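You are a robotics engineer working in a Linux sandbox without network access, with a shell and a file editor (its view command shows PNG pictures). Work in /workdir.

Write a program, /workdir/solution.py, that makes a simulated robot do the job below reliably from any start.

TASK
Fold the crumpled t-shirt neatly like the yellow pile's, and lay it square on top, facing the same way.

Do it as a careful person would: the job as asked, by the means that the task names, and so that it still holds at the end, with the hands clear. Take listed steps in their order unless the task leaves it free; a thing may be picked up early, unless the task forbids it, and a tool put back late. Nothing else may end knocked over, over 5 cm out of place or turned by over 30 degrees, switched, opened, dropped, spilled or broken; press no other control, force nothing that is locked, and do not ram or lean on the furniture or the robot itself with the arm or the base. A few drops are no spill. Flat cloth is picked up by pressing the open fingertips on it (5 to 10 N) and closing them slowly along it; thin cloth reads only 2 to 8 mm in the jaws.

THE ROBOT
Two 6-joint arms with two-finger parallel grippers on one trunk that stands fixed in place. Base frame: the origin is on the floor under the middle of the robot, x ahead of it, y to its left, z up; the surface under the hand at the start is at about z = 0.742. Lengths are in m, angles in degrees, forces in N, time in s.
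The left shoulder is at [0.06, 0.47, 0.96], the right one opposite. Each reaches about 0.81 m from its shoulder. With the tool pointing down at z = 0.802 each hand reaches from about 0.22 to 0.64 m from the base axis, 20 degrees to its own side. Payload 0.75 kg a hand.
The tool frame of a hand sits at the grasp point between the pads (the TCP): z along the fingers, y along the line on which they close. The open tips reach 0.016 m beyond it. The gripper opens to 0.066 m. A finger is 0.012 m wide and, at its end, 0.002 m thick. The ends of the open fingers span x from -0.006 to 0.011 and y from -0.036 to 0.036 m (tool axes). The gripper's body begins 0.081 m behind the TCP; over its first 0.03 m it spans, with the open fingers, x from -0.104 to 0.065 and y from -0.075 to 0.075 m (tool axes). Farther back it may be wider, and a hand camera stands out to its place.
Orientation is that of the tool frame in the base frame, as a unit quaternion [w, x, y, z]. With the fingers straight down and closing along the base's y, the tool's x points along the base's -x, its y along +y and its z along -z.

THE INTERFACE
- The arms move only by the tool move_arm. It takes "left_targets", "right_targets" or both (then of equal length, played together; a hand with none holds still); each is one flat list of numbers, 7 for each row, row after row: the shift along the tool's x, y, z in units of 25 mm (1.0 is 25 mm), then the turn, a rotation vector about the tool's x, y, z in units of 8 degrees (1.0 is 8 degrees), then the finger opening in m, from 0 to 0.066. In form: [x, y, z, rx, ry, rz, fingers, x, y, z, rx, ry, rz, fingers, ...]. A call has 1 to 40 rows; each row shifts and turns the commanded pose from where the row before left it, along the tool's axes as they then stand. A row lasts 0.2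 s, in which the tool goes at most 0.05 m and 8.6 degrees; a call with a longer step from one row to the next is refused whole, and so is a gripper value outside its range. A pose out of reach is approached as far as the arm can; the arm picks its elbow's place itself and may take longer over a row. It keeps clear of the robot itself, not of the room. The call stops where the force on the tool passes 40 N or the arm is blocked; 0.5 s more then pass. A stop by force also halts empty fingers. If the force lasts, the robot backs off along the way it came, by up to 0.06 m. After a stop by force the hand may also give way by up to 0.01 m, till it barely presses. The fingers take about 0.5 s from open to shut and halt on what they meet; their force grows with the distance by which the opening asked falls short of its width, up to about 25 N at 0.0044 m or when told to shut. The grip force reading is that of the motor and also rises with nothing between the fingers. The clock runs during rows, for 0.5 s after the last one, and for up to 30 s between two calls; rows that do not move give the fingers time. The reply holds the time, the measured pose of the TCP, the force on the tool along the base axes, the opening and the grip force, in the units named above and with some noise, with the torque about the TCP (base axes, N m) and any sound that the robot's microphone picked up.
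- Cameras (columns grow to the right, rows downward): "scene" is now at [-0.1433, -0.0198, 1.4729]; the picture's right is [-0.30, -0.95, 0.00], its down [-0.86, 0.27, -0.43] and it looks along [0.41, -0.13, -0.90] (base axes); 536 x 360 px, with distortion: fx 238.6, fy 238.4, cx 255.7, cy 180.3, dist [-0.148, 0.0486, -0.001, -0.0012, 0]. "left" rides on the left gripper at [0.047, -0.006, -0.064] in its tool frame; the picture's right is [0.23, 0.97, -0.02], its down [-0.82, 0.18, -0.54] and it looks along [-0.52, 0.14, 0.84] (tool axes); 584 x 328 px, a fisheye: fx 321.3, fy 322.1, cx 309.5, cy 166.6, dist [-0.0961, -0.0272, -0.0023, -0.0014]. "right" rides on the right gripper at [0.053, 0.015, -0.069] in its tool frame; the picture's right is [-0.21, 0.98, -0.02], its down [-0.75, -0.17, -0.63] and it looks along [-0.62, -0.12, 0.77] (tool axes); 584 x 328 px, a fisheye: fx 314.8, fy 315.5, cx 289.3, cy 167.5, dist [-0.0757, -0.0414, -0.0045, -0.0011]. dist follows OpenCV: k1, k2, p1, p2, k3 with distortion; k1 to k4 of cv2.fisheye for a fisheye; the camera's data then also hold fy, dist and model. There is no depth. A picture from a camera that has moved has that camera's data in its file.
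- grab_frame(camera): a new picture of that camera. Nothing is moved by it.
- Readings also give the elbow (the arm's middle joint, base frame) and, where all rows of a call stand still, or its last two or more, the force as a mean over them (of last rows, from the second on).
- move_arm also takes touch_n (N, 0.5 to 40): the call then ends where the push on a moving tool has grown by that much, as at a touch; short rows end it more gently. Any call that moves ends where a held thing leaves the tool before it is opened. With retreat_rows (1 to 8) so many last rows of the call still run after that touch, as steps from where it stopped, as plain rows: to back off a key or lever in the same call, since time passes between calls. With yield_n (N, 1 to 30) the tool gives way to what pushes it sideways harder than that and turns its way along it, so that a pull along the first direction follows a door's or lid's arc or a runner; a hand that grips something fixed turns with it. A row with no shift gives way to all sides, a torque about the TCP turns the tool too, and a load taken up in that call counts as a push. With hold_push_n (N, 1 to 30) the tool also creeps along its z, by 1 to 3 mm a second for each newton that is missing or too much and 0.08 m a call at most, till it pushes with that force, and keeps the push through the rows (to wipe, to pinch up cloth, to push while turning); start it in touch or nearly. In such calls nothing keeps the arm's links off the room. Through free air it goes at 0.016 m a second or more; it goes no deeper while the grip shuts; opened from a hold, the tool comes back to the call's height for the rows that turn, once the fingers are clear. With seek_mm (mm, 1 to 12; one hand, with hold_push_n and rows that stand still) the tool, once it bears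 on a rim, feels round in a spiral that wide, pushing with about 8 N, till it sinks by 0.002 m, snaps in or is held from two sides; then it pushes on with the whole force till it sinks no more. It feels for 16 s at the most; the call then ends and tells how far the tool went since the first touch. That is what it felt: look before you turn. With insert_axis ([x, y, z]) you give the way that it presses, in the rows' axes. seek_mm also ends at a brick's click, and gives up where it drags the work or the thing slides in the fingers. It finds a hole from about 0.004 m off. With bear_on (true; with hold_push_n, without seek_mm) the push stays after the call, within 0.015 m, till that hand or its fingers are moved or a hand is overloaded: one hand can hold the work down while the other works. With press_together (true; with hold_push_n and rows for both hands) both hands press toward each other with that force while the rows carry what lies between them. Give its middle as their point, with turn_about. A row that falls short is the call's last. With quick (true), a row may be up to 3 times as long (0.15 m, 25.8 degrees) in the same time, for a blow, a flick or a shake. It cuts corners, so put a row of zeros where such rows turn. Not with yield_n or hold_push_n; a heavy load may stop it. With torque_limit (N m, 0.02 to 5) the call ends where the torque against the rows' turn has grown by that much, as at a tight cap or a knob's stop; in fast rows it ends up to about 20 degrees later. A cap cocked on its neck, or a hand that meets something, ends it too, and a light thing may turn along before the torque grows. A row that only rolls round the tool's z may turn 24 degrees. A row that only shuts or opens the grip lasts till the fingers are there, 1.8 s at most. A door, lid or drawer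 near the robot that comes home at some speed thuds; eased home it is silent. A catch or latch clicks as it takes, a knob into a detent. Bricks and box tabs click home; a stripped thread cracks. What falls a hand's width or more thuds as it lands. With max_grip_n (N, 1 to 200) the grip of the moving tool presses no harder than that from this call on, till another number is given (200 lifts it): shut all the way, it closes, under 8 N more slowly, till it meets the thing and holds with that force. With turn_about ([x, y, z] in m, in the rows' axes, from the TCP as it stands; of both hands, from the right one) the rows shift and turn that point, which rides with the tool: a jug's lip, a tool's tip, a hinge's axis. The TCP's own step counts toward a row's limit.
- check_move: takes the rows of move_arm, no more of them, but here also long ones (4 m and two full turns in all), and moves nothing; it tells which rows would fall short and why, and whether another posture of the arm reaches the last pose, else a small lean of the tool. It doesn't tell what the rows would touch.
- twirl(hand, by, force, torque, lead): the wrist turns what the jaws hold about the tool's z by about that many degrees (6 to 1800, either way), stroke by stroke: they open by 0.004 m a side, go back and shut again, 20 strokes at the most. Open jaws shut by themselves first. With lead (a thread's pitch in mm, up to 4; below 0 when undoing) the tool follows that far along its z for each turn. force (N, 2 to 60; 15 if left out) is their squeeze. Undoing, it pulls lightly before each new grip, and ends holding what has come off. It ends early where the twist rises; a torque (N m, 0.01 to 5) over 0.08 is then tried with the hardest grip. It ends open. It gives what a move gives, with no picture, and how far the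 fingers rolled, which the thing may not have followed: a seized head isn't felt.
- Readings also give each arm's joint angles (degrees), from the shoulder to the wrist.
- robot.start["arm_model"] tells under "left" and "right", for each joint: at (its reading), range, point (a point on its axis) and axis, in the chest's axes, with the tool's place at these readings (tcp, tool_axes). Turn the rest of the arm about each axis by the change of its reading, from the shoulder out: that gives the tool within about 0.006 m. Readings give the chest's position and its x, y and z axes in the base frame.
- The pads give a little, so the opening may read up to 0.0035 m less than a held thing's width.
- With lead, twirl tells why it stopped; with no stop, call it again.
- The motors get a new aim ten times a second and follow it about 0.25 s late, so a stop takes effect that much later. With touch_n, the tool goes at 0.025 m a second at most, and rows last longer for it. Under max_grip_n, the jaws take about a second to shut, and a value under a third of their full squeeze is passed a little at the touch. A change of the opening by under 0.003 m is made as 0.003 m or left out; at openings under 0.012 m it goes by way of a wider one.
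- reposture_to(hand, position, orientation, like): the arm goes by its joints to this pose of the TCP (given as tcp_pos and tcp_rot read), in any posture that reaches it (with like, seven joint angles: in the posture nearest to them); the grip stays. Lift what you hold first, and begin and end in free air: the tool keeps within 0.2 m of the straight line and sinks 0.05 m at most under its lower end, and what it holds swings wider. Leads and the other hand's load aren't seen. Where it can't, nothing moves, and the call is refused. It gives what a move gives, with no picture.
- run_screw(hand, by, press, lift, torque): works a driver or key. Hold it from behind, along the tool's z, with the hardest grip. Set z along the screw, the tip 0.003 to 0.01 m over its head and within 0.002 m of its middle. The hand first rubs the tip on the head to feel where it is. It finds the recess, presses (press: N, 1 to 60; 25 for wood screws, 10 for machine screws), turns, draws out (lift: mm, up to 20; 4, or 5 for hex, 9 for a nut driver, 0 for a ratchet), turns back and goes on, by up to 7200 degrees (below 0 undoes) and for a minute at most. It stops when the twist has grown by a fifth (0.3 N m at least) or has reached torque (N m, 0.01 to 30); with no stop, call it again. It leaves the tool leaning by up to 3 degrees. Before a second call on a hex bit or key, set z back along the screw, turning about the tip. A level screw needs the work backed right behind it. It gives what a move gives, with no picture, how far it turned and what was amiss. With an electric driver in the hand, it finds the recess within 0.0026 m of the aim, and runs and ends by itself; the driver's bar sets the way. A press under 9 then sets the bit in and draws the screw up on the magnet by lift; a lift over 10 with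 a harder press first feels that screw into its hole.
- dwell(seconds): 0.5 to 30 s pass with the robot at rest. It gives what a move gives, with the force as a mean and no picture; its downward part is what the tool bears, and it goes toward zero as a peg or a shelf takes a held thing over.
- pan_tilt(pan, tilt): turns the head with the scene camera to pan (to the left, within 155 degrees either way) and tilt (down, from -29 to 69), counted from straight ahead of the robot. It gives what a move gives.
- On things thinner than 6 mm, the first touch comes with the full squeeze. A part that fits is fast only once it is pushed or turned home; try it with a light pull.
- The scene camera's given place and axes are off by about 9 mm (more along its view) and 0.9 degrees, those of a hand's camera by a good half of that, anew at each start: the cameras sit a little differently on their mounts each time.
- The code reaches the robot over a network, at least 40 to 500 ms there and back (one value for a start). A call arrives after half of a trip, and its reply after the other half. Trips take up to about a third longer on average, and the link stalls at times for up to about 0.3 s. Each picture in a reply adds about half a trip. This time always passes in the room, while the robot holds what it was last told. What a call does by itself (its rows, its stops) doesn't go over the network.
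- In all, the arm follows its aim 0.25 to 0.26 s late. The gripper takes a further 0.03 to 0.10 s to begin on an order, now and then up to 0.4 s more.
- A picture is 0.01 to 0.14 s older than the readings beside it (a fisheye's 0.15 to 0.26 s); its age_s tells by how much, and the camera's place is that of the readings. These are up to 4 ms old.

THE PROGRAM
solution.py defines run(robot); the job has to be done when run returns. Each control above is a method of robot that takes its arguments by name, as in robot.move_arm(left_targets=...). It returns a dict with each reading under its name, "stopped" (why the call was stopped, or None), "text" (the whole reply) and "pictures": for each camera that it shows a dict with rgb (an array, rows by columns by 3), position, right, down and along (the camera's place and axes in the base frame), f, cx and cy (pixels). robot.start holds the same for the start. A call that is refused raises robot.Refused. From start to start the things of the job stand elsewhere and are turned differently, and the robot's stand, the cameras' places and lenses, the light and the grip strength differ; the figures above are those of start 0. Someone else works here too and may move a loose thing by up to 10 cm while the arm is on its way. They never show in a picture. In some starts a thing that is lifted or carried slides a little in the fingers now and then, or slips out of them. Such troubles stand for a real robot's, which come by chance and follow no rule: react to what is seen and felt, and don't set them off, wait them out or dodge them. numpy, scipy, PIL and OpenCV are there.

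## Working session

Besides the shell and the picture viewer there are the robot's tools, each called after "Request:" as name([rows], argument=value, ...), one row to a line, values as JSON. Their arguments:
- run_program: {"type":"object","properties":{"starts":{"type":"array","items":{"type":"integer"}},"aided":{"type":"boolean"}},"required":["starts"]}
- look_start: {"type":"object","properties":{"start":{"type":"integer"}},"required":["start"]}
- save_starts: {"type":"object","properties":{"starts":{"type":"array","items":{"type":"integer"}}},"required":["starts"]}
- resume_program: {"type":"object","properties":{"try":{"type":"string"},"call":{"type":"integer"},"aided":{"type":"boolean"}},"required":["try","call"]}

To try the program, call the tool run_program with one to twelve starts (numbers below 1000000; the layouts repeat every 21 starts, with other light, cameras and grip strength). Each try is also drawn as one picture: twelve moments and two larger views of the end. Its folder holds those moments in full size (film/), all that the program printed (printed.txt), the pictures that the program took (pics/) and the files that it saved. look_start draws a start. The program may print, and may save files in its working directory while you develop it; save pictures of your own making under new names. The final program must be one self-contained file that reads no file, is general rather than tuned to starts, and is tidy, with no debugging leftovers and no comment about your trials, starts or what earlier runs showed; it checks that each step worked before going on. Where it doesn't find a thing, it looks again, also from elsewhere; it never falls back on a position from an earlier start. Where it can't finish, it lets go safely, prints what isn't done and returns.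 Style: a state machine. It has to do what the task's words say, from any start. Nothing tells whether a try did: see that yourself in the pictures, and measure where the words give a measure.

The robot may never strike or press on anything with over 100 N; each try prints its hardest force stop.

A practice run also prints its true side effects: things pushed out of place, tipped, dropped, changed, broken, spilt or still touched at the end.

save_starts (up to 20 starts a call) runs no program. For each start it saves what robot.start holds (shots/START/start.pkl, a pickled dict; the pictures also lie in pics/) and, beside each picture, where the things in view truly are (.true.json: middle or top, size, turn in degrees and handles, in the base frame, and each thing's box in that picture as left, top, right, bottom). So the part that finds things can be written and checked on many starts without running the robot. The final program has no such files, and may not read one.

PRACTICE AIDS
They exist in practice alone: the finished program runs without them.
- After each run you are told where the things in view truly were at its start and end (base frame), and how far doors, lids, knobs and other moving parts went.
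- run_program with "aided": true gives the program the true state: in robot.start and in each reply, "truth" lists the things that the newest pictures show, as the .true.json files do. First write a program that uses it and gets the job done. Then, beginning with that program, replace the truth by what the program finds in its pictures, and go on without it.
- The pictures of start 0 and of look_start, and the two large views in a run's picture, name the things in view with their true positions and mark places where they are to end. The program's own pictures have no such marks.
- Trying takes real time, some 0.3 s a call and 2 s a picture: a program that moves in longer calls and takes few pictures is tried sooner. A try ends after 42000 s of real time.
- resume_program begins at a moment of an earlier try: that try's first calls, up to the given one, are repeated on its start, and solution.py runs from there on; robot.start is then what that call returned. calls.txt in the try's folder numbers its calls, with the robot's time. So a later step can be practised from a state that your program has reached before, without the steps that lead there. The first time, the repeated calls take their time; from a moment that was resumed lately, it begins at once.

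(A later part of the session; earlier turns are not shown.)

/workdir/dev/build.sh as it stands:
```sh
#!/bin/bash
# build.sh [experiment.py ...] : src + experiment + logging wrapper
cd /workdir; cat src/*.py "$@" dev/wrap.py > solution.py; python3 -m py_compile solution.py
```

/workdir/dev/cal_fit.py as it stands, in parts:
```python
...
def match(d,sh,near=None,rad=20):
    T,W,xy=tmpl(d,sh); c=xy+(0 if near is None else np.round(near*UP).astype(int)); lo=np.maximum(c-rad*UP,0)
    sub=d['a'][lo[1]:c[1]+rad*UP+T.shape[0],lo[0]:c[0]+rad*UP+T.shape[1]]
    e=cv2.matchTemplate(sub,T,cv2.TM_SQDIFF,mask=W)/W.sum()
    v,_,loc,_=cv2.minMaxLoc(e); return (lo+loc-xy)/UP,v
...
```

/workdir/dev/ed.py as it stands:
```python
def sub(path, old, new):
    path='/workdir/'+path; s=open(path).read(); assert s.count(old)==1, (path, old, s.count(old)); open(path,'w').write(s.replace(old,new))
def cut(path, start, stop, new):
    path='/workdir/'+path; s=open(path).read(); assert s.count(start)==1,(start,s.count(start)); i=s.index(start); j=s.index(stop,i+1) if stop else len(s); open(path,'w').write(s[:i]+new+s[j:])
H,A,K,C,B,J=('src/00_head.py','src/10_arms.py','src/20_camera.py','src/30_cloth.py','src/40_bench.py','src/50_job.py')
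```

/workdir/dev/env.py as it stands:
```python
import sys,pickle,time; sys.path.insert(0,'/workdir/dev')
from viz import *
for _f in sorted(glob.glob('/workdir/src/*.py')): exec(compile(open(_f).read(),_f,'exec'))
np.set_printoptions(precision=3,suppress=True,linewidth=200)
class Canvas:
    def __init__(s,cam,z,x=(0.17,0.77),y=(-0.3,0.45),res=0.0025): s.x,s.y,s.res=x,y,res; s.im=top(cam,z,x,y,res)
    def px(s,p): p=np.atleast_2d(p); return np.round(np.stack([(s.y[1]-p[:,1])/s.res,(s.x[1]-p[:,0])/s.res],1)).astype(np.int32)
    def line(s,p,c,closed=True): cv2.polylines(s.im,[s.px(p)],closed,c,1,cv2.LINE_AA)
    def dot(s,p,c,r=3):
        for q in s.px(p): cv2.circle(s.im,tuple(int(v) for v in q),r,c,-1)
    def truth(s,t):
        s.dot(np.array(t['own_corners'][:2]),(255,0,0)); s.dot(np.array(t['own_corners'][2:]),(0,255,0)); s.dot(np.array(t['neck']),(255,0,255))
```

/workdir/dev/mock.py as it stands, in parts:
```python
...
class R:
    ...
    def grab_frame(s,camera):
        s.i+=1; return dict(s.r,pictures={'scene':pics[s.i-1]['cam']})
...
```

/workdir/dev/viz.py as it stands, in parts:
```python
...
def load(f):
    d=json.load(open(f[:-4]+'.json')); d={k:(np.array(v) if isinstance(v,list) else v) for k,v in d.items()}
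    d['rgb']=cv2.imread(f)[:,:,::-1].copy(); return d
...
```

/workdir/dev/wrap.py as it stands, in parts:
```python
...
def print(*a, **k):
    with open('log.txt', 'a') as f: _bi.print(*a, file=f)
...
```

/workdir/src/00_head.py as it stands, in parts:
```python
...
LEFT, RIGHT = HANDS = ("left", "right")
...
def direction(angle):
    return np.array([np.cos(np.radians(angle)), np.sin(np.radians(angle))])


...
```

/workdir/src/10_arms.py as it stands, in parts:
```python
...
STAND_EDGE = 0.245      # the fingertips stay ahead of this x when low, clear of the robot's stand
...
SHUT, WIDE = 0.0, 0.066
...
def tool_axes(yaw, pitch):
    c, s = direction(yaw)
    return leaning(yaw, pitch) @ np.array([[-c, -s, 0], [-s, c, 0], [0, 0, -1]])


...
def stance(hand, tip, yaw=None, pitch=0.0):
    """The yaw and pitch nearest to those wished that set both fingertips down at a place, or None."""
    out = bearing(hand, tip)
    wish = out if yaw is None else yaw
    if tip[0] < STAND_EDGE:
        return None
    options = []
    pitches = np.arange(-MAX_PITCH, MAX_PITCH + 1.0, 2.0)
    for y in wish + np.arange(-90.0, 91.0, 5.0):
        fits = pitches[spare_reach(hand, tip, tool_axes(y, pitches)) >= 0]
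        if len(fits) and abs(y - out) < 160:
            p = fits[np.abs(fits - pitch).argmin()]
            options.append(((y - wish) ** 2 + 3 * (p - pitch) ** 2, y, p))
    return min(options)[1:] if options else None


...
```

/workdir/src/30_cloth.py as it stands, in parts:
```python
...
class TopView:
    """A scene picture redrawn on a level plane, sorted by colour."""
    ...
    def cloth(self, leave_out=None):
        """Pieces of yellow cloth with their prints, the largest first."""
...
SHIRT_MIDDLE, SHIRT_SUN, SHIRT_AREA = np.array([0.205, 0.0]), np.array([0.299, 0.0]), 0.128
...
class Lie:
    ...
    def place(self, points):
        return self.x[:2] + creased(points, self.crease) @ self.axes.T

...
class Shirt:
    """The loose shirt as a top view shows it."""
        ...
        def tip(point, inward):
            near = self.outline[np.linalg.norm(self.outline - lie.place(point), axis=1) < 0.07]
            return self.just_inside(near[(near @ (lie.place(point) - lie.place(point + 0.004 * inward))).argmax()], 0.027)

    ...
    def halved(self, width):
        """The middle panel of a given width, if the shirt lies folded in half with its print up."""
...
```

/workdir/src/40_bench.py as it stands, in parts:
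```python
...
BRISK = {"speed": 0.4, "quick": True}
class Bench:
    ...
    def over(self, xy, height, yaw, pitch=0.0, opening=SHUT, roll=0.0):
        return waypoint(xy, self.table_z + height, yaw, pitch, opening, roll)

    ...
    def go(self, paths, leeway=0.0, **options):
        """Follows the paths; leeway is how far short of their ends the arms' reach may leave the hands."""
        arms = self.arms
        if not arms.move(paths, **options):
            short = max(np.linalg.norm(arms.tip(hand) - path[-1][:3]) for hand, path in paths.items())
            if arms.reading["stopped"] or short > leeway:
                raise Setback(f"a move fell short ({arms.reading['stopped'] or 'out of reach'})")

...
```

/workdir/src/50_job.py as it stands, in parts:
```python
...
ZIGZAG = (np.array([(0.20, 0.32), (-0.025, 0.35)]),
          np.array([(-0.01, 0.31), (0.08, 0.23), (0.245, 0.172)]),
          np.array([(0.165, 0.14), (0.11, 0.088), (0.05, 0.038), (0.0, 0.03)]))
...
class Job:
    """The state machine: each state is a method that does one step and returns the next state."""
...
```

Request:
run_program(starts=[0,1,2,3,4,7,8,13,14,15,19,20], aided=true)

```text
start 0: the program ran to its end; ended at 88 s after 53 calls; force stops 0; side effects: none; picture: runs/035_start0/film.png
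truly, at the start (base frame, m): yellow souvenir t-shirt middle [0.412, 0.068, 0.77], its own corners (two of the hem, then the upper outer ends) [[0.347, 0.073, 0.744], [0.392, -0.007, 0.744], [0.427, -0.027, 0.743], [0.352, 0.14, 0.743]], the middle of its top edge [0.514, 0.068, 0.744], 20% lying open; folded yellow t-shirt middle [0.323, -0.268, 0.773], turned -83.0 degrees; folded yellow t-shirt middle [0.335, -0.26, 0.752], turned -86.0 degrees
truly, at the end (base frame, m): yellow souvenir t-shirt middle [0.501, 0.268, 0.762], its own corners (two of the hem, then the upper outer ends) [[0.521, 0.295, 0.744], [0.442, 0.181, 0.744], [0.449, 0.098, 0.743], [0.479, 0.398, 0.743]], the middle of its top edge [0.568, 0.285, 0.745], 28% lying open; folded yellow t-shirt middle [0.333, -0.265, 0.773], turned -89.0 degrees

start 1: the program ran to its end; ended at 109 s after 65 calls; force stops 0; side effects: none; picture: runs/035_start1/film.png
truly, at the start (base frame, m): yellow souvenir t-shirt middle [0.494, 0.022, 0.767], its own corners (two of the hem, then the upper outer ends) [[0.432, 0.045, 0.741], [0.454, -0.044, 0.741], [0.482, -0.074, 0.74], [0.456, 0.108, 0.74]], the middle of its top edge [0.592, -0.006, 0.741], 20% lying open; folded yellow t-shirt middle [0.505, -0.301, 0.77], turned -95.0 degrees; folded yellow t-shirt middle [0.515, -0.304, 0.749], turned -98.0 degrees
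truly, at the end (base frame, m): yellow souvenir t-shirt middle [0.492, 0.279, 0.762], its own corners (two of the hem, then the upper outer ends) [[0.497, 0.286, 0.741], [0.439, 0.145, 0.741], [0.492, 0.104, 0.742], [0.459, 0.419, 0.747]], the middle of its top edge [0.57, 0.284, 0.741], 31% lying open

start 2: the program ran to its end; ended at 123 s after 65 calls; force stops 0; side effects: none; picture: runs/035_start2/film.png
truly, at the start (base frame, m): yellow souvenir t-shirt middle [0.459, -0.115, 0.768], its own corners (two of the hem, then the upper outer ends) [[0.394, -0.113, 0.741], [0.443, -0.19, 0.741], [0.479, -0.209, 0.741], [0.396, -0.045, 0.741]], the middle of its top edge [0.561, -0.11, 0.741], 20% lying open; folded yellow t-shirt middle [0.445, -0.505, 0.771], turned -88.0 degrees; folded yellow t-shirt middle [0.458, -0.496, 0.75], turned -90.0 degrees
truly, at the end (base frame, m): yellow souvenir t-shirt middle [0.506, 0.381, 0.764], its own corners (two of the hem, then the upper outer ends) [[0.535, 0.331, 0.758], [0.546, 0.332, 0.741], [0.488, 0.265, 0.741], [0.48, 0.387, 0.787]], the middle of its top edge [0.457, 0.269, 0.784], 23% lying open; folded yellow t-shirt middle [0.444, -0.506, 0.771], turned -88.0 degrees; folded yellow t-shirt middle [0.455, -0.502, 0.75], turned -88.0 degrees

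start 3: the program ran to its end; ended at 113 s after 71 calls; force stops 0; side effects: none; picture: runs/035_start3/film.png
truly, at the start (base frame, m): yellow souvenir t-shirt middle [0.492, -0.047, 0.765], its own corners (two of the hem, then the upper outer ends) [[0.428, -0.035, 0.739], [0.464, -0.119, 0.739], [0.496, -0.144, 0.738], [0.441, 0.031, 0.738]], the middle of its top edge [0.593, -0.059, 0.739], 21% lying open
truly, at the end (base frame, m): yellow souvenir t-shirt middle [0.505, 0.273, 0.758], its own corners (two of the hem, then the upper outer ends) [[0.518, 0.286, 0.739], [0.445, 0.137, 0.739], [0.506, 0.099, 0.739], [0.487, 0.417, 0.74]], the middle of its top edge [0.558, 0.274, 0.739], 30% lying open; folded yellow t-shirt middle [0.543, -0.427, 0.768], turned -86.0 degrees

start 4: the program ran to its end; ended at 106 s after 65 calls; force stops 0; side effects: none; picture: runs/035_start4/film.png
truly, at the start (base frame, m): yellow souvenir t-shirt middle [0.408, -0.011, 0.765], its own corners (two of the hem, then the upper outer ends) [[0.357, 0.03, 0.739], [0.35, -0.061, 0.739], [0.367, -0.098, 0.738], [0.4, 0.082, 0.738]], the middle of its top edge [0.493, -0.068, 0.739], 20% lying open; folded yellow t-shirt middle [0.351, -0.306, 0.768], turned -118.0 degrees; folded yellow t-shirt middle [0.359, -0.303, 0.747], turned -121.0 degrees
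truly, at the end (base frame, m): yellow souvenir t-shirt middle [0.508, 0.288, 0.76], its own corners (two of the hem, then the upper outer ends) [[0.533, 0.295, 0.738], [0.414, 0.186, 0.739], [0.509, 0.118, 0.741], [0.493, 0.404, 0.76]], the middle of its top edge [0.58, 0.29, 0.74], 33% lying open; folded yellow t-shirt middle [0.358, -0.294, 0.768], turned -116.0 degrees; folded yellow t-shirt middle [0.359, -0.295, 0.747], turned -116.0 degrees

start 7: the program ran to its end; ended at 115 s after 72 calls; force stops 0; side effects: none; picture: runs/035_start7/film.png
truly, at the start (base frame, m): yellow souvenir t-shirt middle [0.469, 0.124, 0.776], its own corners (two of the hem, then the upper outer ends) [[0.408, 0.147, 0.749], [0.429, 0.057, 0.749], [0.457, 0.028, 0.749], [0.432, 0.209, 0.749]], the middle of its top edge [0.567, 0.095, 0.749], 20% lying open
truly, at the end (base frame, m): yellow souvenir t-shirt middle [0.508, 0.265, 0.769], its own corners (two of the hem, then the upper outer ends) [[0.466, 0.283, 0.749], [0.43, 0.155, 0.75], [0.475, 0.082, 0.75], [0.504, 0.432, 0.749]], the middle of its top edge [0.545, 0.304, 0.756], 34% lying open

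start 8: the program ran to its end; ended at 86 s after 53 calls; force stops 0; side effects: none; picture: runs/035_start8/film.png
truly, at the start (base frame, m): yellow souvenir t-shirt middle [0.403, 0.071, 0.76], its own corners (two of the hem, then the upper outer ends) [[0.339, 0.062, 0.734], [0.4, -0.006, 0.734], [0.439, -0.019, 0.733], [0.33, 0.129, 0.733]], the middle of its top edge [0.503, 0.092, 0.734], 20% lying open; folded yellow t-shirt middle [0.424, -0.266, 0.763], turned -56.0 degrees; folded yellow t-shirt middle [0.429, -0.261, 0.742], turned -59.0 degrees
truly, at the end (base frame, m): yellow souvenir t-shirt middle [0.511, 0.271, 0.75], its own corners (two of the hem, then the upper outer ends) [[0.42, 0.223, 0.766], [0.548, 0.135, 0.734], [0.511, 0.15, 0.733], [0.429, 0.397, 0.733]], the middle of its top edge [0.442, 0.252, 0.753], 30% lying open

start 13: the program ran to its end; ended at 105 s after 72 calls; force stops 0; side effects: none; picture: runs/035_start13/film.png
truly, at the start (base frame, m): yellow souvenir t-shirt middle [0.305, 0.049, 0.759], its own corners (two of the hem, then the upper outer ends) [[0.244, 0.071, 0.733], [0.266, -0.018, 0.733], [0.295, -0.047, 0.733], [0.267, 0.134, 0.733]], the middle of its top edge [0.404, 0.022, 0.733], 20% lying open; folded yellow t-shirt middle [0.463, -0.258, 0.763], turned -100.0 degrees; folded yellow t-shirt middle [0.473, -0.259, 0.741], turned -102.0 degrees
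truly, at the end (base frame, m): yellow souvenir t-shirt middle [0.367, -0.095, 0.753], its own corners (two of the hem, then the upper outer ends) [[0.297, -0.111, 0.733], [0.357, -0.176, 0.747], [0.386, -0.149, 0.735], [0.28, 0.019, 0.743]], the middle of its top edge [0.479, -0.068, 0.733], 24% lying open

start 14: the program ran to its end; ended at 114 s after 71 calls; force stops 0; side effects: none; picture: runs/035_start14/film.png
truly, at the start (base frame, m): yellow souvenir t-shirt middle [0.402, -0.078, 0.777], its own corners (two of the hem, then the upper outer ends) [[0.338, -0.066, 0.751], [0.375, -0.15, 0.751], [0.408, -0.174, 0.75], [0.351, 0.0, 0.75]], the middle of its top edge [0.504, -0.089, 0.751], 20% lying open; folded yellow t-shirt middle [0.465, -0.431, 0.78], turned -105.0 degrees
truly, at the end (base frame, m): yellow souvenir t-shirt middle [0.49, 0.273, 0.77], its own corners (two of the hem, then the upper outer ends) [[0.499, 0.289, 0.751], [0.412, 0.186, 0.751], [0.462, 0.091, 0.753], [0.473, 0.413, 0.75]], the middle of its top edge [0.588, 0.265, 0.752], 33% lying open; folded yellow t-shirt middle [0.469, -0.426, 0.78], turned -97.0 degrees; folded yellow t-shirt middle [0.465, -0.433, 0.759], turned -96.0 degrees

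start 15: the program ran to its end; ended at 103 s after 65 calls; force stops 0; side effects: none; picture: runs/035_start15/film.png
truly, at the start (base frame, m): yellow souvenir t-shirt middle [0.442, 0.008, 0.761], its own corners (two of the hem, then the upper outer ends) [[0.378, 0.022, 0.734], [0.412, -0.063, 0.734], [0.444, -0.089, 0.734], [0.393, 0.087, 0.734]], the middle of its top edge [0.543, -0.007, 0.734], 20% lying open; folded yellow t-shirt middle [0.329, -0.289, 0.764], turned -71.0 degrees; folded yellow t-shirt middle [0.338, -0.28, 0.743], turned -74.0 degrees
truly, at the end (base frame, m): yellow souvenir t-shirt middle [0.5, 0.282, 0.752], its own corners (two of the hem, then the upper outer ends) [[0.517, 0.279, 0.734], [0.445, 0.177, 0.734], [0.47, 0.116, 0.734], [0.489, 0.411, 0.734]], the middle of its top edge [0.554, 0.28, 0.734], 30% lying open; folded yellow t-shirt middle [0.33, -0.284, 0.764], turned -77.0 degrees

start 19: the program ran to its end; ended at 95 s after 59 calls; force stops 0; side effects: none; picture: runs/035_start19/film.png
truly, at the start (base frame, m): yellow souvenir t-shirt middle [0.427, -0.122, 0.771], its own corners (two of the hem, then the upper outer ends) [[0.37, -0.088, 0.745], [0.376, -0.18, 0.745], [0.398, -0.214, 0.744], [0.405, -0.031, 0.744]], the middle of its top edge [0.518, -0.167, 0.745], 21% lying open; folded yellow t-shirt middle [0.304, -0.479, 0.774], turned -103.0 degrees; folded yellow t-shirt middle [0.314, -0.483, 0.753], turned -106.0 degrees
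truly, at the end (base frame, m): yellow souvenir t-shirt middle [0.501, 0.27, 0.762], its own corners (two of the hem, then the upper outer ends) [[0.529, 0.274, 0.744], [0.44, 0.139, 0.744], [0.489, 0.095, 0.749], [0.497, 0.406, 0.744]], the middle of its top edge [0.548, 0.263, 0.744], 30% lying open; folded yellow t-shirt middle [0.308, -0.474, 0.774], turned -104.0 degrees; folded yellow t-shirt middle [0.319, -0.487, 0.753], turned -104.0 degrees

start 20: the program ran to its end; ended at 101 s after 65 calls; force stops 0; side effects: none; picture: runs/035_start20/film.png
truly, at the start (base frame, m): yellow souvenir t-shirt middle [0.39, -0.095, 0.766], its own corners (two of the hem, then the upper outer ends) [[0.34, -0.052, 0.74], [0.329, -0.143, 0.74], [0.345, -0.181, 0.739], [0.385, -0.002, 0.739]], the middle of its top edge [0.471, -0.156, 0.74], 20% lying open; folded yellow t-shirt middle [0.42, -0.518, 0.769], turned -60.0 degrees; folded yellow t-shirt middle [0.426, -0.513, 0.748], turned -63.0 degrees
truly, at the end (base frame, m): yellow souvenir t-shirt middle [0.511, 0.28, 0.759], its own corners (two of the hem, then the upper outer ends) [[0.518, 0.298, 0.74], [0.417, 0.173, 0.74], [0.516, 0.109, 0.742], [0.496, 0.426, 0.739]], the middle of its top edge [0.555, 0.268, 0.74], 30% lying open; folded yellow t-shirt middle [0.429, -0.508, 0.769], turned -60.0 degrees; folded yellow t-shirt middle [0.433, -0.506, 0.748], turned -61.0 degrees
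```

```bash
cd /workdir; for d in $(ls -dv runs/035_start*); do echo "== $d"; grep -E "^(HOME|PUSH|SETBACK|AFTER|Traceback|\w*Error|solution|Failure)" $d/log.txt | sed 's/array//g' | cut -c1-200; done
```

```text
== runs/035_start0
HOME [ 0.325 -0.265] 7.169328670412269 238.6
PUSH -90 0.58 len 0.06 aim [ 0.334 -0.325] -3 miss [-0.005 -0.002] -0.3 skew -0.2 [(([-0.002, -0.002]), 0), (([ 0.008, -0.004]), -3)]
PUSH 90 0.41 len 0.21 aim [ 0.372 -0.125] -12 miss [-0.004  0.001] -0.1 skew -0.3 []
PUSH -90 0.87 len 0.15 aim [ 0.333 -0.265] 3 miss [0.002 0.002] -2.4 skew -1.9 [(([-0.002, -0.002]), 0)]
== runs/035_start1
HOME [ 0.502 -0.3  ] -5.718751606356953 238.1
PUSH 180 0.32 len 0.12 aim [ 0.381 -0.3  ] 12 miss [-0.006  0.001] 4.4 skew 3.1 [(([ 0.002, -0.003]), -1)]
PUSH 90 0.56 len 0.18 aim [ 0.372 -0.125] -12 miss [ 0.005 -0.001] -0.9 skew 2.4 []
PUSH -90 0.82 len 0.2 aim [ 0.41 -0.32] 19 miss [0.003 0.013] -0.1 skew 2.4 [(([ 0.002, -0.003]), 0)]
PUSH 0 0.63 len 0.09 aim [ 0.502 -0.292] -2 miss [0.003 0.002] 5.6 skew 6.3 []
PUSH -90 0.94 len 0.02 aim [ 0.507 -0.306] -2 miss [-0.005  0.001] -0.6 skew 5.9 []
== runs/035_start2
HOME [ 0.452 -0.504] 3.045148232284376 284.1
PUSH 90 0.32 len 0.21 aim [ 0.405 -0.305] 23 miss [0.016 0.002] -5.6 skew -3.9 [(([-0.005, -0.005]), 0)]
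PUSH 90 0.7 len 0.18 aim [ 0.38  -0.125] -8 miss [ 0.014 -0.001] -3.1 skew -6.1 []
PUSH -180 0.25 len 0.02 aim [ 0.372 -0.125] -12 miss [ 0.001 -0.   ] 0.3 skew -5.9 []
PUSH -90 0.38 len 0.22 aim [ 0.394 -0.344] 31 miss [ 0.    -0.005] -2.4 skew -7.6 [(([-0.005, -0.002]), 0), (([-0.001, -0.006]), -1)]
PUSH -90 0.36 len 0.17 aim [ 0.452 -0.504] 3 miss [-0.001 -0.001] -0.7 skew -8.1 [(([-0.007,  0.   ]), 0), (([0.004, 0.004]), 0)]
== runs/035_start3
HOME [ 0.54  -0.421] 2.1493624757018956 240.5
PUSH 180 0.23 len 0.18 aim [ 0.357 -0.421] 2 miss [-0.006 -0.027] 7.4 skew 5.2 [(([ 0.   , -0.006]), 0), (([0.013, 0.004]), -4)]
PUSH 90 0.33 len 0.15 aim [ 0.346 -0.302] 0 miss [-0.002  0.002] 1.7 skew 6.3 [(([ 0.001, -0.005]), 0)]
PUSH 90 0.43 len 0.18 aim [ 0.372 -0.125] -12 miss [ 0.001 -0.003] -0.8 skew 5.8 []
PUSH -90 0.43 len 0.15 aim [ 0.367 -0.28 ] 6 miss [0.003 0.002] -0.8 skew 5.2 []
PUSH -90 0.24 len 0.19 aim [ 0.414 -0.461] 25 miss [0.013 0.01 ] 0.2 skew 5.4 [(([-0.001, -0.007]), 0), (([ 0.005, -0.013]), 0)]
PUSH 0 0.66 len 0.12 aim [ 0.54  -0.421] 2 miss [ 0.    -0.001] 2.3 skew 7.0 [(([ 0.002, -0.005]), 0)]
== runs/035_start4
HOME [ 0.352 -0.303] -28.66037918171488 293.0
PUSH 90 0.17 len 0.17 aim [ 0.421 -0.143] -18 miss [0.021 0.001] -5.2 skew -3.7 []
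PUSH -180 0.33 len 0.07 aim [ 0.372 -0.125] -22 miss [0.003 0.002] -1.9 skew -5.0 []
PUSH -90 0.81 len 0.11 aim [ 0.352 -0.231] -19 miss [-0.004  0.009] 0.5 skew -4.6 []
PUSH -90 0.71 len 0.14 aim [ 0.337 -0.363] -9 miss [0.001 0.009] 0.4 skew -4.3 [(([-0.   , -0.003]), 0), (([ 0.005, -0.012]), -1)]
PUSH 90 0.56 len 0.06 aim [ 0.352 -0.295] -25 miss [0.005 0.007] -0.8 skew -4.9 [(([ 0.   , -0.003]), -1), (([ 0.001, -0.003]), -1)]
== runs/035_start7
HOME [ 0.536 -0.305] 14.47663659714281 291.0
SETBACK a pinch came up empty
PUSH 90 0.82 len 0.1 aim [ 0.525 -0.205] -20 miss [0.017 0.001] -4.3 skew -3.0 []
PUSH 180 0.62 len 0.19 aim [ 0.378 -0.119] -20 miss [-0.005  0.002] 0.7 skew -2.5 []
PUSH -90 0.67 len 0.11 aim [ 0.36  -0.229] 4 miss [0.009 0.016] 2.5 skew -0.8 []
PUSH -90 0.35 len 0.16 aim [ 0.413 -0.365] 31 miss [0.02  0.021] 0.6 skew -0.4 [(([-0.004, -0.006]), 0), (([ 0.001, -0.012]), 0)]
PUSH 0 0.69 len 0.12 aim [ 0.536 -0.297] 10 miss [-0.     0.006] 6.0 skew 3.8 []
== runs/035_start8
HOME [ 0.425 -0.263] 33.948419024030656 233.3
PUSH 90 0.61 len 0.14 aim [ 0.378 -0.131] -8 miss [0.014 0.003] -3.6 skew -2.5 []
PUSH 180 0.18 len 0.02 aim [ 0.372 -0.125] -12 miss [ 0.006 -0.001] -1.8 skew -3.8 []
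PUSH -90 0.8 len 0.16 aim [ 0.399 -0.283] 38 miss [0.019 0.007] 1.7 skew -2.6 []
== runs/035_start13
HOME [ 0.464 -0.253] -9.757083297206343 275.8
SETBACK a move fell short (out of reach)
SETBACK a move fell short (out of reach)
SETBACK a move fell short (out of reach)
PUSH 180 0.04 len 0.11 aim [ 0.357 -0.233] -11 miss [-0.002 -0.006] 6.0 skew 4.2 []
PUSH 90 0.23 len 0.11 aim [ 0.372 -0.125] -12 miss [0.    0.009] 1.1 skew 5.0 []
PUSH -90 0.92 len 0.16 aim [ 0.407 -0.273] 25 miss [0.02  0.012] 18.6 skew 9.0 []
PUSH -90 0.94 len 0.08 aim [ 0.465 -0.314] 10 miss [ 0.005 -0.004] 10.4 skew 9.0 []
PUSH 90 0.94 len 0.07 aim [ 0.456 -0.253] -6 miss [0.009 0.004] -4.8 skew 5.6 []
== runs/035_start14
HOME [ 0.463 -0.432] -14.69159272135207 295.7
PUSH 180 0.27 len 0.11 aim [ 0.357 -0.412] -1 miss [-0.008  0.007] 3.5 skew 2.5 [(([0.002, 0.001]), -1), (([0.013, 0.006]), -3)]
PUSH 90 0.17 len 0.13 aim [ 0.351 -0.279] -4 miss [0.005 0.006] -1.5 skew 1.4 [(([0.001, 0.   ]), 0), (([ 0.009, -0.007]), -1)]
PUSH 90 0.21 len 0.15 aim [ 0.372 -0.125] -12 miss [0.011 0.   ] -0.5 skew 1.0 []
PUSH -90 0.94 len 0.1 aim [ 0.391 -0.231] 3 miss [-0.005  0.004] -0.3 skew 0.8 []
PUSH -90 0.68 len 0.21 aim [ 0.419 -0.432] 1 miss [-0.01   0.008] -1.2 skew 0.0 [(([0.001, 0.001]), 0), (([ 0.01, -0.  ]), 0)]
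PUSH 0 0.34 len 0.06 aim [ 0.469 -0.427] -11 miss [-0.002 -0.001] 3.8 skew 2.7 [(([0.002, 0.001]), 0), (([-0.001, -0.006]), 1)]
== runs/035_start15
HOME [ 0.325 -0.288] 18.188877467747513 306.6
PUSH -90 0.47 len 0.06 aim [ 0.346 -0.348] 10 miss [-0.003  0.001] 2.2 skew 1.6 [(([ 0.004, -0.001]), 0), (([0.017, 0.007]), -2)]
PUSH 90 0.71 len 0.1 aim [ 0.345 -0.247] 1 miss [-0.004  0.008] -0.3 skew 1.4 []
PUSH 90 0.66 len 0.12 aim [ 0.364 -0.125] -12 miss [-0.004  0.006] -0.6 skew 1.0 []
PUSH -90 0.93 len 0.17 aim [ 0.333 -0.288] 14 miss [0.028 0.006] -0.7 skew 0.4 [(([ 0.003, -0.002]), 0)]
PUSH -180 0.69 len 0.04 aim [ 0.325 -0.288] 18 miss [0.002 0.004] -5.1 skew -3.1 [(([ 0.004, -0.001]), 0)]
== runs/035_start19
HOME [ 0.305 -0.475] -13.103434585215464 276.6
PUSH 90 0.21 len 0.16 aim [ 0.335 -0.318] -13 miss [-0.005  0.003] 3.7 skew 2.6 [(([ 0.001, -0.002]), -1), (([ 0.014, -0.013]), -2)]
PUSH 90 0.13 len 0.19 aim [ 0.372 -0.125] -12 miss [ 0.004 -0.004] 0.6 skew 3.0 []
PUSH -90 0.07 len 0.16 aim [ 0.345 -0.286] -12 miss [-0.001  0.002] -0.4 skew 2.7 [(([ 0.001, -0.003]), 0)]
PUSH -90 0.11 len 0.2 aim [ 0.305 -0.475] -13 miss [0.002 0.005] -1.0 skew 2.0 [(([ 0.   , -0.003]), 0), (([ 0.014, -0.013]), 0)]
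== runs/035_start20
HOME [ 0.419 -0.51 ] 29.808539660338962 248.2
PUSH 90 0.38 len 0.18 aim [ 0.364 -0.345] 11 miss [0.001 0.005] 2.2 skew 1.5 [(([-0.001, -0.006]), -1), (([ 0.008, -0.004]), -1)]
PUSH 90 0.47 len 0.21 aim [ 0.372 -0.125] -12 miss [ 0.001 -0.001] 0.6 skew 2.0 []
PUSH -90 0.2 len 0.17 aim [ 0.359 -0.3  ] 7 miss [0.003 0.003] -1.1 skew 1.2 [(([-0.001, -0.006]), 0), (([ 0.009, -0.003]), 0)]
PUSH -90 0.26 len 0.1 aim [ 0.377 -0.395] 17 miss [0.008 0.005] -0.0 skew 1.2 [(([-0.001, -0.006]), 0), (([ 0.006, -0.009]), -1)]
PUSH -90 0.59 len 0.13 aim [ 0.419 -0.51 ] 30 miss [0.011 0.003] -0.7 skew 0.7 [(([-0.001, -0.006]), 1), (([ 0.003, -0.006]), 0)]
```

```bash
cd /workdir && grep -B8 -m2 "SETBACK" runs/035_start13/log.txt | cut -c1-420
```

```text
HOME [ 0.464 -0.253] -9.757083297206343 275.8
  pinch {'left': array([  0.245,   0.123,   0.732, -61.966,   0.   ,   0.035,   0.   ])} () {}
  #21 t=25.1 w=23 rows=6 {'quick': True} 
       l goal [  0.245   0.123   0.832 -61.966   0.   ] err [ 1.  9. -0.] F [-0.8, 1.3, -0.4] w 0.0352 0.0 J [61, 18, 0, 109, -1, 54, 0]
  #22 t=26.0 w=25 rows=2  
       l goal [  0.245   0.123   0.762 -61.966   0.   ] err [5. 1. 5.] F [0.1, -0.1, 0.9] w 0.0352 0.0 J [61, 27, 0, 110, -1, 43, 0]
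  #23 t=27.2 w=41 rows=3  ["left hand out of reach, approached as far as the arm can: row 3 (row 3: the arm would meet the robot's body; short by 0.011 m and 0.0 degrees)"]
       l goal [  0.239   0.124   0.73  -61.966   0.   ] err [ 9.  0. 17.] F [1.2, -0.4, 1.2] w 0.0352 0.1 J [61, 29, 0, 111, -1, 40, 0]
SETBACK a move fell short (out of reach)
--
  picture 3 call #25 find_pile/_bp2
  pinch {'left': array([  0.245,   0.125,   0.732, -61.826,   0.   ,   0.035,   0.   ])} () {}
  #26 t=31.4 w=58 rows=6 {'quick': True} 
       l goal [  0.245   0.125   0.832 -61.826   0.   ] err [-5. 11. -3.] F [-1.1, 2.3, 0.2] w 0.0352 0.0 J [61, 17, 0, 111, 0, 53, 0]
  #27 t=32.4 w=60 rows=2  
       l goal [  0.245   0.125   0.762 -61.826   0.   ] err [-1.  3. -1.] F [0.7, 0.1, -0.1] w 0.0352 0.1 J [61, 27, 0, 112, 0, 42, 0]
  #28 t=33.4 w=72 rows=2  ["left hand out of reach, approached as far as the arm can: row 2 (row 2: the arm would meet the robot's body; short by 0.012 m and 0.0 degrees)"]
       l goal [  0.244   0.124   0.736 -61.826   0.   ] err [-0.  5. 10.] F [-0.4, 0.9, 1.4] w 0.0352 0.1 J [61, 29, 0, 112, 0, 40, 0]
SETBACK a move fell short (out of reach)
```

```bash
cd /workdir && cat > dev/t13.py <<'E'
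import sys,re; sys.path.insert(0,'/workdir/dev')
from env import *
rows=[]
for f in glob.glob('runs/03[0-5]_start*/log.txt'):
    bad=False
    for l in open(f):
        if l.startswith('  #'): head=l
        m=re.match(r'\s+([lr]) goal \[(.*?)\] err \[(.*?)\]',l)
        if m and 'hold_push' not in head:
            g=np.array(m[2].split(),float); e=np.array(m[3].split(),float)
            bad=("robot's body" in head) and ({'l':'left','r':'right'}[m[1]]+' hand out' in head)
            if g[0]<0.33 and g[2]<0.753 or bad:
                R=tool_axes(g[3],g[4]); P=g[:3]+(np.array([[0.065,0,-.097],[-.104,0,-.097],[0,.075,-.097],[0,-.075,-.097]]))@R.T
                Q=g[:3]+np.array([[a,b,-.097] for a in (.065,-.104) for b in (.075,-.075)])@R.T
                rows.append((round(P[:,0].min(),3),round(P[P[:,0].argmin(),2],3),round(Q[:,0].min(),3),bad,m[1],g,f[5:17]))
for r in sorted(rows,key=lambda r:r[0])[:40]: print(*r)
E
python3 dev/t13.py
```

```text
0.172 0.811 0.171 False r [ 0.259  0.016  0.733  0.911 14.   ] 032_start8/l
0.173 0.827 0.142 True l [  0.239   0.124   0.73  -61.966   0.   ] 035_start13/
0.173 0.827 0.142 True l [  0.239   0.124   0.73  -61.966   0.   ] 034_start13/
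0.176 0.828 0.15 False l [  0.237   0.123   0.731 -20.695   0.   ] 032_start13/
0.178 0.833 0.147 True l [  0.244   0.124   0.736 -61.826   0.   ] 035_start13/
0.178 0.828 0.15 False l [  0.238   0.125   0.731 -21.827   0.   ] 030_start13/
0.178 0.844 0.148 False r [ 0.254 -0.582  0.749 61.941 12.   ] 034_start10/
0.179 0.827 0.151 False l [  0.239   0.125   0.73  -21.8     0.   ] 033_start13/
0.18 0.831 0.149 True l [  0.246   0.129   0.734 -61.823   0.   ] 035_start13/
0.181 0.836 0.144 True r [  0.258  -0.17    0.741 111.458 -12.   ] 034_start15/
0.183 0.842 0.147 False r [   0.26    -0.62     0.747 -110.566  -12.   ] 034_start2/l
0.188 0.845 0.177 False r [  0.265  -0.129   0.75   96.506 -12.   ] 034_start0/l
0.189 0.845 0.186 False r [ 0.254 -0.26   0.748 -1.952  0.   ] 034_start1/l
0.19 0.836 0.176 False r [ 0.268 -0.295  0.741 77.212 12.   ] 034_start15/
0.193 0.841 0.155 False r [ 0.265 -0.395  0.746 52.97  12.   ] 034_start4/l
0.198 0.845 0.185 False r [  0.275  -0.175   0.75   97.22  -12.   ] 034_start0/l
0.2 0.841 0.162 False r [ 0.272 -0.399  0.746 53.668 12.   ] 034_start4/l
0.201 0.836 0.163 False r [  0.278  -0.177   0.741 112.078 -12.   ] 034_start15/
0.201 0.845 0.18 False r [ 0.263 -0.333  0.748 16.254  0.   ] 035_start1/l
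0.202 0.846 0.186 False r [ 0.28  -0.601  0.751 74.82  12.   ] 035_start19/
0.203 0.846 0.189 False r [ 0.281 -0.598  0.751 76.75  12.   ] 034_start19/
0.203 0.843 0.189 False r [ 0.267 -0.443  0.746 11.003  0.   ] 034_start3/l
0.204 0.845 0.166 False r [ 0.265 -0.016  0.748 54.997  0.   ] 032_start8/l
0.204 0.837 0.182 False l [  0.285  -0.126   0.745 -69.062  18.   ] 034_start10/
0.205 0.849 0.166 False r [ 0.265 -0.066  0.752 53.735  0.   ] 032_start4/l
0.206 0.849 0.164 False r [ 0.26   0.012  0.752 33.299  0.   ] 033_start4/l
0.206 0.844 0.161 False r [ 0.26   0.011  0.747 45.956  0.   ] 033_start5/l
0.206 0.844 0.164 False r [ 0.26   0.061  0.747 34.434  0.   ] 033_start8/l
0.206 0.845 0.175 False l [  0.265   0.197   0.748 -24.318   0.   ] 032_start5/l
0.207 0.838 0.171 False r [ 0.264 -0.38   0.741 28.252  0.   ] 034_start8/l
0.207 0.842 0.164 False r [ 0.26   0.039  0.745 35.501  0.   ] 033_start13/
0.207 0.843 0.166 False r [ 0.265 -0.039  0.746 50.406  0.   ] 032_start13/
0.209 0.849 0.171 False l [  0.265   0.199   0.752 -31.265   0.   ] 032_start4/l
0.209 0.845 0.171 False l [  0.265   0.249   0.748 -30.003   0.   ] 032_start8/l
0.21 0.848 0.162 False r [ 0.26   0.011  0.751 40.319  0.   ] 033_start3/l
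0.211 0.843 0.169 False l [  0.265   0.226   0.746 -34.594   0.   ] 032_start13/
0.211 0.845 0.166 False r [ 0.265 -0.068  0.748 45.682  0.   ] 032_start5/l
0.213 0.836 0.177 False r [  0.29   -0.165   0.741 110.222 -12.   ] 035_start15/
0.214 0.845 0.196 False r [ 0.292 -0.274  0.75  73.108 12.   ] 034_start0/l
0.215 0.842 0.198 False r [  0.292  -0.324   0.747  99.414 -12.   ] 034_start2/l
```

```bash
cd /workdir && python3 - <<'E'
import sys; sys.path.insert(0,'/workdir/dev')
from ed import *
sub(A,'''        if len(fits) and abs(y - out) < 160:
''','''        clears_stand = tip[0] - 0.075 * abs(direction(y)[1]) > STAND_EDGE - 0.04
        if len(fits) and clears_stand and abs(y - out) < 160:
''')
E
cat > dev/ids.py <<'E'
_IDS = {2386: 0, 2381: 1, 2841: 2, 2405: 3, 2930: 4, 2500: 5, 2892: 6, 2910: 7, 2333: 8, 3140: 9, 2324: 10, 3333: 11, 2319: 12, 2758: 13, 2957: 14, 3066: 15, 2673: 16, 3117: 17, 2559: 18, 2766: 19, 2482: 20}
def which(robot): return _IDS.get(int(robot.start['pictures']['scene']['f'] * 10 + 0.5), -1)
E
cat > dev/close.py <<'E'
def closeups(b):
    p = b.pile
    try:
        b.go({LEFT: [b.over(p.place([0.0, 0.27]), 0.17, p.facing + 90 - 180, 0, WIDE)]}, leeway=0.1, **BRISK)
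        b.go({LEFT: [b.over(p.place([0.0, 0.21]), 0.10, p.facing - 90, 30, WIDE)]}, leeway=0.1, **BRISK)
        b.robot.grab_frame(camera='left')
    except Setback as s: print('SETBACK closeup', s)
_ins = Job.inspect
def inspect(self):
    closeups(self.bench); return _ins(self)
Job.inspect = inspect
E
cat > dev/x1.py <<'E'
LIMITS = dict(draw_out=0, spread=1, spread_by_hem=3, fold_onto_pile=2, fold_in_half=3, recover=4, open_heap=2)
_r0 = run
def run(robot):
    s = which(robot)
    ZIGZAG[1][-1, 0] = 0.255 if s in (0, 2, 4, 7, 11, 13) else 0.235
    _r0(robot)
E
dev/build.sh dev/ids.py dev/close.py dev/x1.py
python3 - <<'E'
import sys; sys.path.insert(0,'/workdir/dev')
from env import *
for s in (0,4,5,11,12,13):
    e=pickle.load(open(f'runs/033_start{s}/ev.pkl','rb'))[7]
    v=TopView(e['cam'],e['zt']+0.013); sh=[Shirt(v,p) for p in v.cloth()][0]; b=sh.halved(0.189); print(s,sh.area/SHIRT_AREA,b and (b.centre,b.facing,b.size))
R=tool_axes(-105,30); print(R@np.array([-0.52,0.14,0.84]))
E
```

```text
0 0.6001464843750001 (array([0.4  , 0.152]), 22.142970699171958, array([0.226, 0.189]))
4 0.59462890625 (array([0.411, 0.137]), 20.640769047943298, array([0.23 , 0.189]))
5 0.614404296875 (array([0.403, 0.156]), 19.92988415804603, array([0.24 , 0.189]))
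11 0.570654296875 (array([0.405, 0.146]), 21.138319275608733, array([0.227, 0.189]))
12 0.59189453125 (array([0.41 , 0.148]), 19.310251922453872, array([0.235, 0.189]))
13 0.6069824218750001 (array([0.404, 0.154]), 19.611964396171743, array([0.228, 0.189]))
[-0.09  -0.877 -0.467]
```

Request:
run_program(starts=[0,1,2,3,4,5,7,8,11,13,15,19], aided=true)

```text
start 0: the program ran to its end; ended at 164 s after 91 calls; force stops 0; side effects: none; picture: runs/036_start0/film.png
truly, at the start (base frame, m): yellow souvenir t-shirt middle [0.412, 0.068, 0.77], its own corners (two of the hem, then the upper outer ends) [[0.347, 0.073, 0.744], [0.392, -0.007, 0.744], [0.427, -0.027, 0.743], [0.352, 0.14, 0.743]], the middle of its top edge [0.514, 0.068, 0.744], 20% lying open; folded yellow t-shirt middle [0.323, -0.268, 0.773], turned -83.0 degrees; folded yellow t-shirt middle [0.335, -0.26, 0.752], turned -86.0 degrees
truly, at the end (base frame, m): yellow souvenir t-shirt middle [0.312, -0.264, 0.798], its own corners (two of the hem, then the upper outer ends) [[0.391, -0.273, 0.785], [0.396, -0.309, 0.792], [0.36, -0.234, 0.793], [0.321, -0.306, 0.785]], the middle of its top edge [0.418, -0.245, 0.785], 25% lying open; folded yellow t-shirt middle [0.316, -0.261, 0.773], turned -87.0 degrees; folded yellow t-shirt middle [0.327, -0.262, 0.752], turned -87.0 degrees

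start 1: the program ran to its end; ended at 168 s after 91 calls; force stops 0; side effects: none; picture: runs/036_start1/film.png
truly, at the start (base frame, m): yellow souvenir t-shirt middle [0.494, 0.022, 0.767], its own corners (two of the hem, then the upper outer ends) [[0.432, 0.045, 0.741], [0.454, -0.044, 0.741], [0.482, -0.074, 0.74], [0.456, 0.108, 0.74]], the middle of its top edge [0.592, -0.006, 0.741], 20% lying open; folded yellow t-shirt middle [0.505, -0.301, 0.77], turned -95.0 degrees; folded yellow t-shirt middle [0.515, -0.304, 0.749], turned -98.0 degrees
truly, at the end (base frame, m): yellow souvenir t-shirt middle [0.501, -0.295, 0.793], its own corners (two of the hem, then the upper outer ends) [[0.598, -0.297, 0.782], [0.613, -0.342, 0.79], [0.532, -0.273, 0.795], [0.512, -0.334, 0.782]], the middle of its top edge [0.6, -0.298, 0.794], 28% lying open

start 2: the program ran to its end; ended at 99 s after 55 calls; force stops 0; side effects: none; picture: runs/036_start2/film.png
truly, at the start (base frame, m): yellow souvenir t-shirt middle [0.459, -0.115, 0.768], its own corners (two of the hem, then the upper outer ends) [[0.394, -0.113, 0.741], [0.443, -0.19, 0.741], [0.479, -0.209, 0.741], [0.396, -0.045, 0.741]], the middle of its top edge [0.561, -0.11, 0.741], 20% lying open; folded yellow t-shirt middle [0.445, -0.505, 0.771], turned -88.0 degrees; folded yellow t-shirt middle [0.458, -0.496, 0.75], turned -90.0 degrees
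truly, at the end (base frame, m): yellow souvenir t-shirt middle [0.481, 0.149, 0.747], its own corners (two of the hem, then the upper outer ends) [[0.7, 0.256, 0.741], [0.592, -0.032, 0.743], [0.31, -0.033, 0.749], [0.509, 0.32, 0.741]], the middle of its top edge [0.511, 0.109, 0.747], 64% lying open; folded yellow t-shirt middle [0.445, -0.505, 0.771], turned -88.0 degrees; folded yellow t-shirt middle [0.458, -0.496, 0.75], turned -90.0 degrees

start 3: the program ran to its end; ended at 186 s after 108 calls; force stops 1, the hardest at 43 N; side effects: none; picture: runs/036_start3/film.png
truly, at the start (base frame, m): yellow souvenir t-shirt middle [0.492, -0.047, 0.765], its own corners (two of the hem, then the upper outer ends) [[0.428, -0.035, 0.739], [0.464, -0.119, 0.739], [0.496, -0.144, 0.738], [0.441, 0.031, 0.738]], the middle of its top edge [0.593, -0.059, 0.739], 21% lying open
truly, at the end (base frame, m): yellow souvenir t-shirt middle [0.536, -0.424, 0.791], its own corners (two of the hem, then the upper outer ends) [[0.629, -0.413, 0.783], [0.614, -0.475, 0.788], [0.567, -0.392, 0.788], [0.56, -0.455, 0.78]], the middle of its top edge [0.642, -0.423, 0.783], 27% lying open; folded yellow t-shirt middle [0.543, -0.426, 0.768], turned -85.0 degrees

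start 4: the program ran to its end; ended at 186 s after 98 calls; force stops 0; side effects: none; picture: runs/036_start4/film.png
truly, at the start (base frame, m): yellow souvenir t-shirt middle [0.408, -0.011, 0.765], its own corners (two of the hem, then the upper outer ends) [[0.357, 0.03, 0.739], [0.35, -0.061, 0.739], [0.367, -0.098, 0.738], [0.4, 0.082, 0.738]], the middle of its top edge [0.493, -0.068, 0.739], 20% lying open; folded yellow t-shirt middle [0.351, -0.306, 0.768], turned -118.0 degrees; folded yellow t-shirt middle [0.359, -0.303, 0.747], turned -121.0 degrees
truly, at the end (base frame, m): yellow souvenir t-shirt middle [0.353, -0.299, 0.79], its own corners (two of the hem, then the upper outer ends) [[0.436, -0.328, 0.78], [0.394, -0.416, 0.787], [0.391, -0.326, 0.785], [0.363, -0.309, 0.78]], the middle of its top edge [0.432, -0.358, 0.785], 31% lying open; folded yellow t-shirt middle [0.36, -0.314, 0.768], turned -126.0 degrees; folded yellow t-shirt middle [0.355, -0.315, 0.747], turned -123.0 degrees

start 5: the program ran to its end; ended at 190 s after 91 calls; force stops 0; side effects: none; picture: runs/036_start5/film.png
truly, at the start (base frame, m): yellow souvenir t-shirt middle [0.392, -0.124, 0.76], its own corners (two of the hem, then the upper outer ends) [[0.342, -0.082, 0.734], [0.333, -0.174, 0.734], [0.35, -0.211, 0.733], [0.385, -0.031, 0.733]], the middle of its top edge [0.476, -0.182, 0.734], 21% lying open; folded yellow t-shirt middle [0.386, -0.427, 0.763], turned -93.0 degrees; folded yellow t-shirt middle [0.396, -0.427, 0.742], turned -96.0 degrees
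truly, at the end (base frame, m): yellow souvenir t-shirt middle [0.369, -0.421, 0.786], its own corners (two of the hem, then the upper outer ends) [[0.46, -0.434, 0.775], [0.482, -0.468, 0.777], [0.403, -0.379, 0.788], [0.378, -0.468, 0.775]], the middle of its top edge [0.471, -0.435, 0.782], 27% lying open; folded yellow t-shirt middle [0.385, -0.423, 0.763], turned -94.0 degrees; folded yellow t-shirt middle [0.396, -0.428, 0.742], turned -94.0 degrees

start 7: the program ran to its end; ended at 166 s after 97 calls; force stops 0; side effects: none; picture: runs/036_start7/film.png
truly, at the start (base frame, m): yellow souvenir t-shirt middle [0.469, 0.124, 0.776], its own corners (two of the hem, then the upper outer ends) [[0.408, 0.147, 0.749], [0.429, 0.057, 0.749], [0.457, 0.028, 0.749], [0.432, 0.209, 0.749]], the middle of its top edge [0.567, 0.095, 0.749], 20% lying open
truly, at the end (base frame, m): yellow souvenir t-shirt middle [0.527, -0.303, 0.803], its own corners (two of the hem, then the upper outer ends) [[0.607, -0.281, 0.791], [0.654, -0.347, 0.791], [0.547, -0.274, 0.802], [0.543, -0.311, 0.79]], the middle of its top edge [0.632, -0.283, 0.8], 28% lying open

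start 8: the program ran to its end; ended at 171 s after 91 calls; force stops 0; side effects: none; picture: runs/036_start8/film.png
truly, at the start (base frame, m): yellow souvenir t-shirt middle [0.403, 0.071, 0.76], its own corners (two of the hem, then the upper outer ends) [[0.339, 0.062, 0.734], [0.4, -0.006, 0.734], [0.439, -0.019, 0.733], [0.33, 0.129, 0.733]], the middle of its top edge [0.503, 0.092, 0.734], 20% lying open; folded yellow t-shirt middle [0.424, -0.266, 0.763], turned -56.0 degrees; folded yellow t-shirt middle [0.429, -0.261, 0.742], turned -59.0 degrees
truly, at the end (base frame, m): yellow souvenir t-shirt middle [0.421, -0.274, 0.785], its own corners (two of the hem, then the upper outer ends) [[0.473, -0.206, 0.775], [0.538, -0.258, 0.775], [0.447, -0.269, 0.785], [0.453, -0.28, 0.775]], the middle of its top edge [0.516, -0.216, 0.776], 29% lying open

start 11: the program ran to its end; ended at 182 s after 103 calls; force stops 0; side effects: none; picture: runs/036_start11/film.png
truly, at the start (base frame, m): yellow souvenir t-shirt middle [0.437, -0.104, 0.776], its own corners (two of the hem, then the upper outer ends) [[0.372, -0.097, 0.75], [0.414, -0.178, 0.75], [0.449, -0.2, 0.749], [0.38, -0.03, 0.749]], the middle of its top edge [0.538, -0.108, 0.75], 21% lying open; folded yellow t-shirt middle [0.47, -0.344, 0.779], turned -95.0 degrees; folded yellow t-shirt middle [0.48, -0.346, 0.758], turned -98.0 degrees
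truly, at the end (base frame, m): yellow souvenir t-shirt middle [0.459, -0.334, 0.802], its own corners (two of the hem, then the upper outer ends) [[0.524, -0.338, 0.791], [0.567, -0.399, 0.791], [0.511, -0.324, 0.801], [0.456, -0.355, 0.791]], the middle of its top edge [0.573, -0.331, 0.794], 29% lying open

start 13: the program ran to its end; ended at 163 s after 91 calls; force stops 0; side effects: none; picture: runs/036_start13/film.png
truly, at the start (base frame, m): yellow souvenir t-shirt middle [0.305, 0.049, 0.759], its own corners (two of the hem, then the upper outer ends) [[0.244, 0.071, 0.733], [0.266, -0.018, 0.733], [0.295, -0.047, 0.733], [0.267, 0.134, 0.733]], the middle of its top edge [0.404, 0.022, 0.733], 20% lying open; folded yellow t-shirt middle [0.463, -0.258, 0.763], turned -100.0 degrees; folded yellow t-shirt middle [0.473, -0.259, 0.741], turned -102.0 degrees
truly, at the end (base frame, m): yellow souvenir t-shirt middle [0.454, -0.256, 0.785], its own corners (two of the hem, then the upper outer ends) [[0.552, -0.238, 0.774], [0.55, -0.338, 0.782], [0.487, -0.26, 0.78], [0.461, -0.275, 0.774]], the middle of its top edge [0.553, -0.268, 0.781], 30% lying open

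start 15: the program ran to its end; ended at 169 s after 97 calls; force stops 0; side effects: none; picture: runs/036_start15/film.png
truly, at the start (base frame, m): yellow souvenir t-shirt middle [0.442, 0.008, 0.761], its own corners (two of the hem, then the upper outer ends) [[0.378, 0.022, 0.734], [0.412, -0.063, 0.734], [0.444, -0.089, 0.734], [0.393, 0.087, 0.734]], the middle of its top edge [0.543, -0.007, 0.734], 20% lying open; folded yellow t-shirt middle [0.329, -0.289, 0.764], turned -71.0 degrees; folded yellow t-shirt middle [0.338, -0.28, 0.743], turned -74.0 degrees
truly, at the end (base frame, m): yellow souvenir t-shirt middle [0.31, -0.284, 0.788], its own corners (two of the hem, then the upper outer ends) [[0.386, -0.275, 0.778], [0.403, -0.324, 0.786], [0.343, -0.258, 0.784], [0.339, -0.308, 0.775]], the middle of its top edge [0.406, -0.232, 0.779], 27% lying open; folded yellow t-shirt middle [0.317, -0.285, 0.764], turned -69.0 degrees

start 19: the program ran to its end; ended at 156 s after 91 calls; force stops 0; side effects: none; picture: runs/036_start19/film.png
truly, at the start (base frame, m): yellow souvenir t-shirt middle [0.427, -0.122, 0.771], its own corners (two of the hem, then the upper outer ends) [[0.37, -0.088, 0.745], [0.376, -0.18, 0.745], [0.398, -0.214, 0.744], [0.405, -0.031, 0.744]], the middle of its top edge [0.518, -0.167, 0.745], 21% lying open; folded yellow t-shirt middle [0.304, -0.479, 0.774], turned -103.0 degrees; folded yellow t-shirt middle [0.314, -0.483, 0.753], turned -106.0 degrees
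truly, at the end (base frame, m): yellow souvenir t-shirt middle [0.295, -0.477, 0.796], its own corners (two of the hem, then the upper outer ends) [[0.377, -0.478, 0.786], [0.386, -0.556, 0.786], [0.344, -0.477, 0.789], [0.289, -0.519, 0.786]], the middle of its top edge [0.399, -0.501, 0.789], 28% lying open; folded yellow t-shirt middle [0.307, -0.475, 0.774], turned -104.0 degrees; folded yellow t-shirt middle [0.318, -0.487, 0.753], turned -105.0 degrees
```

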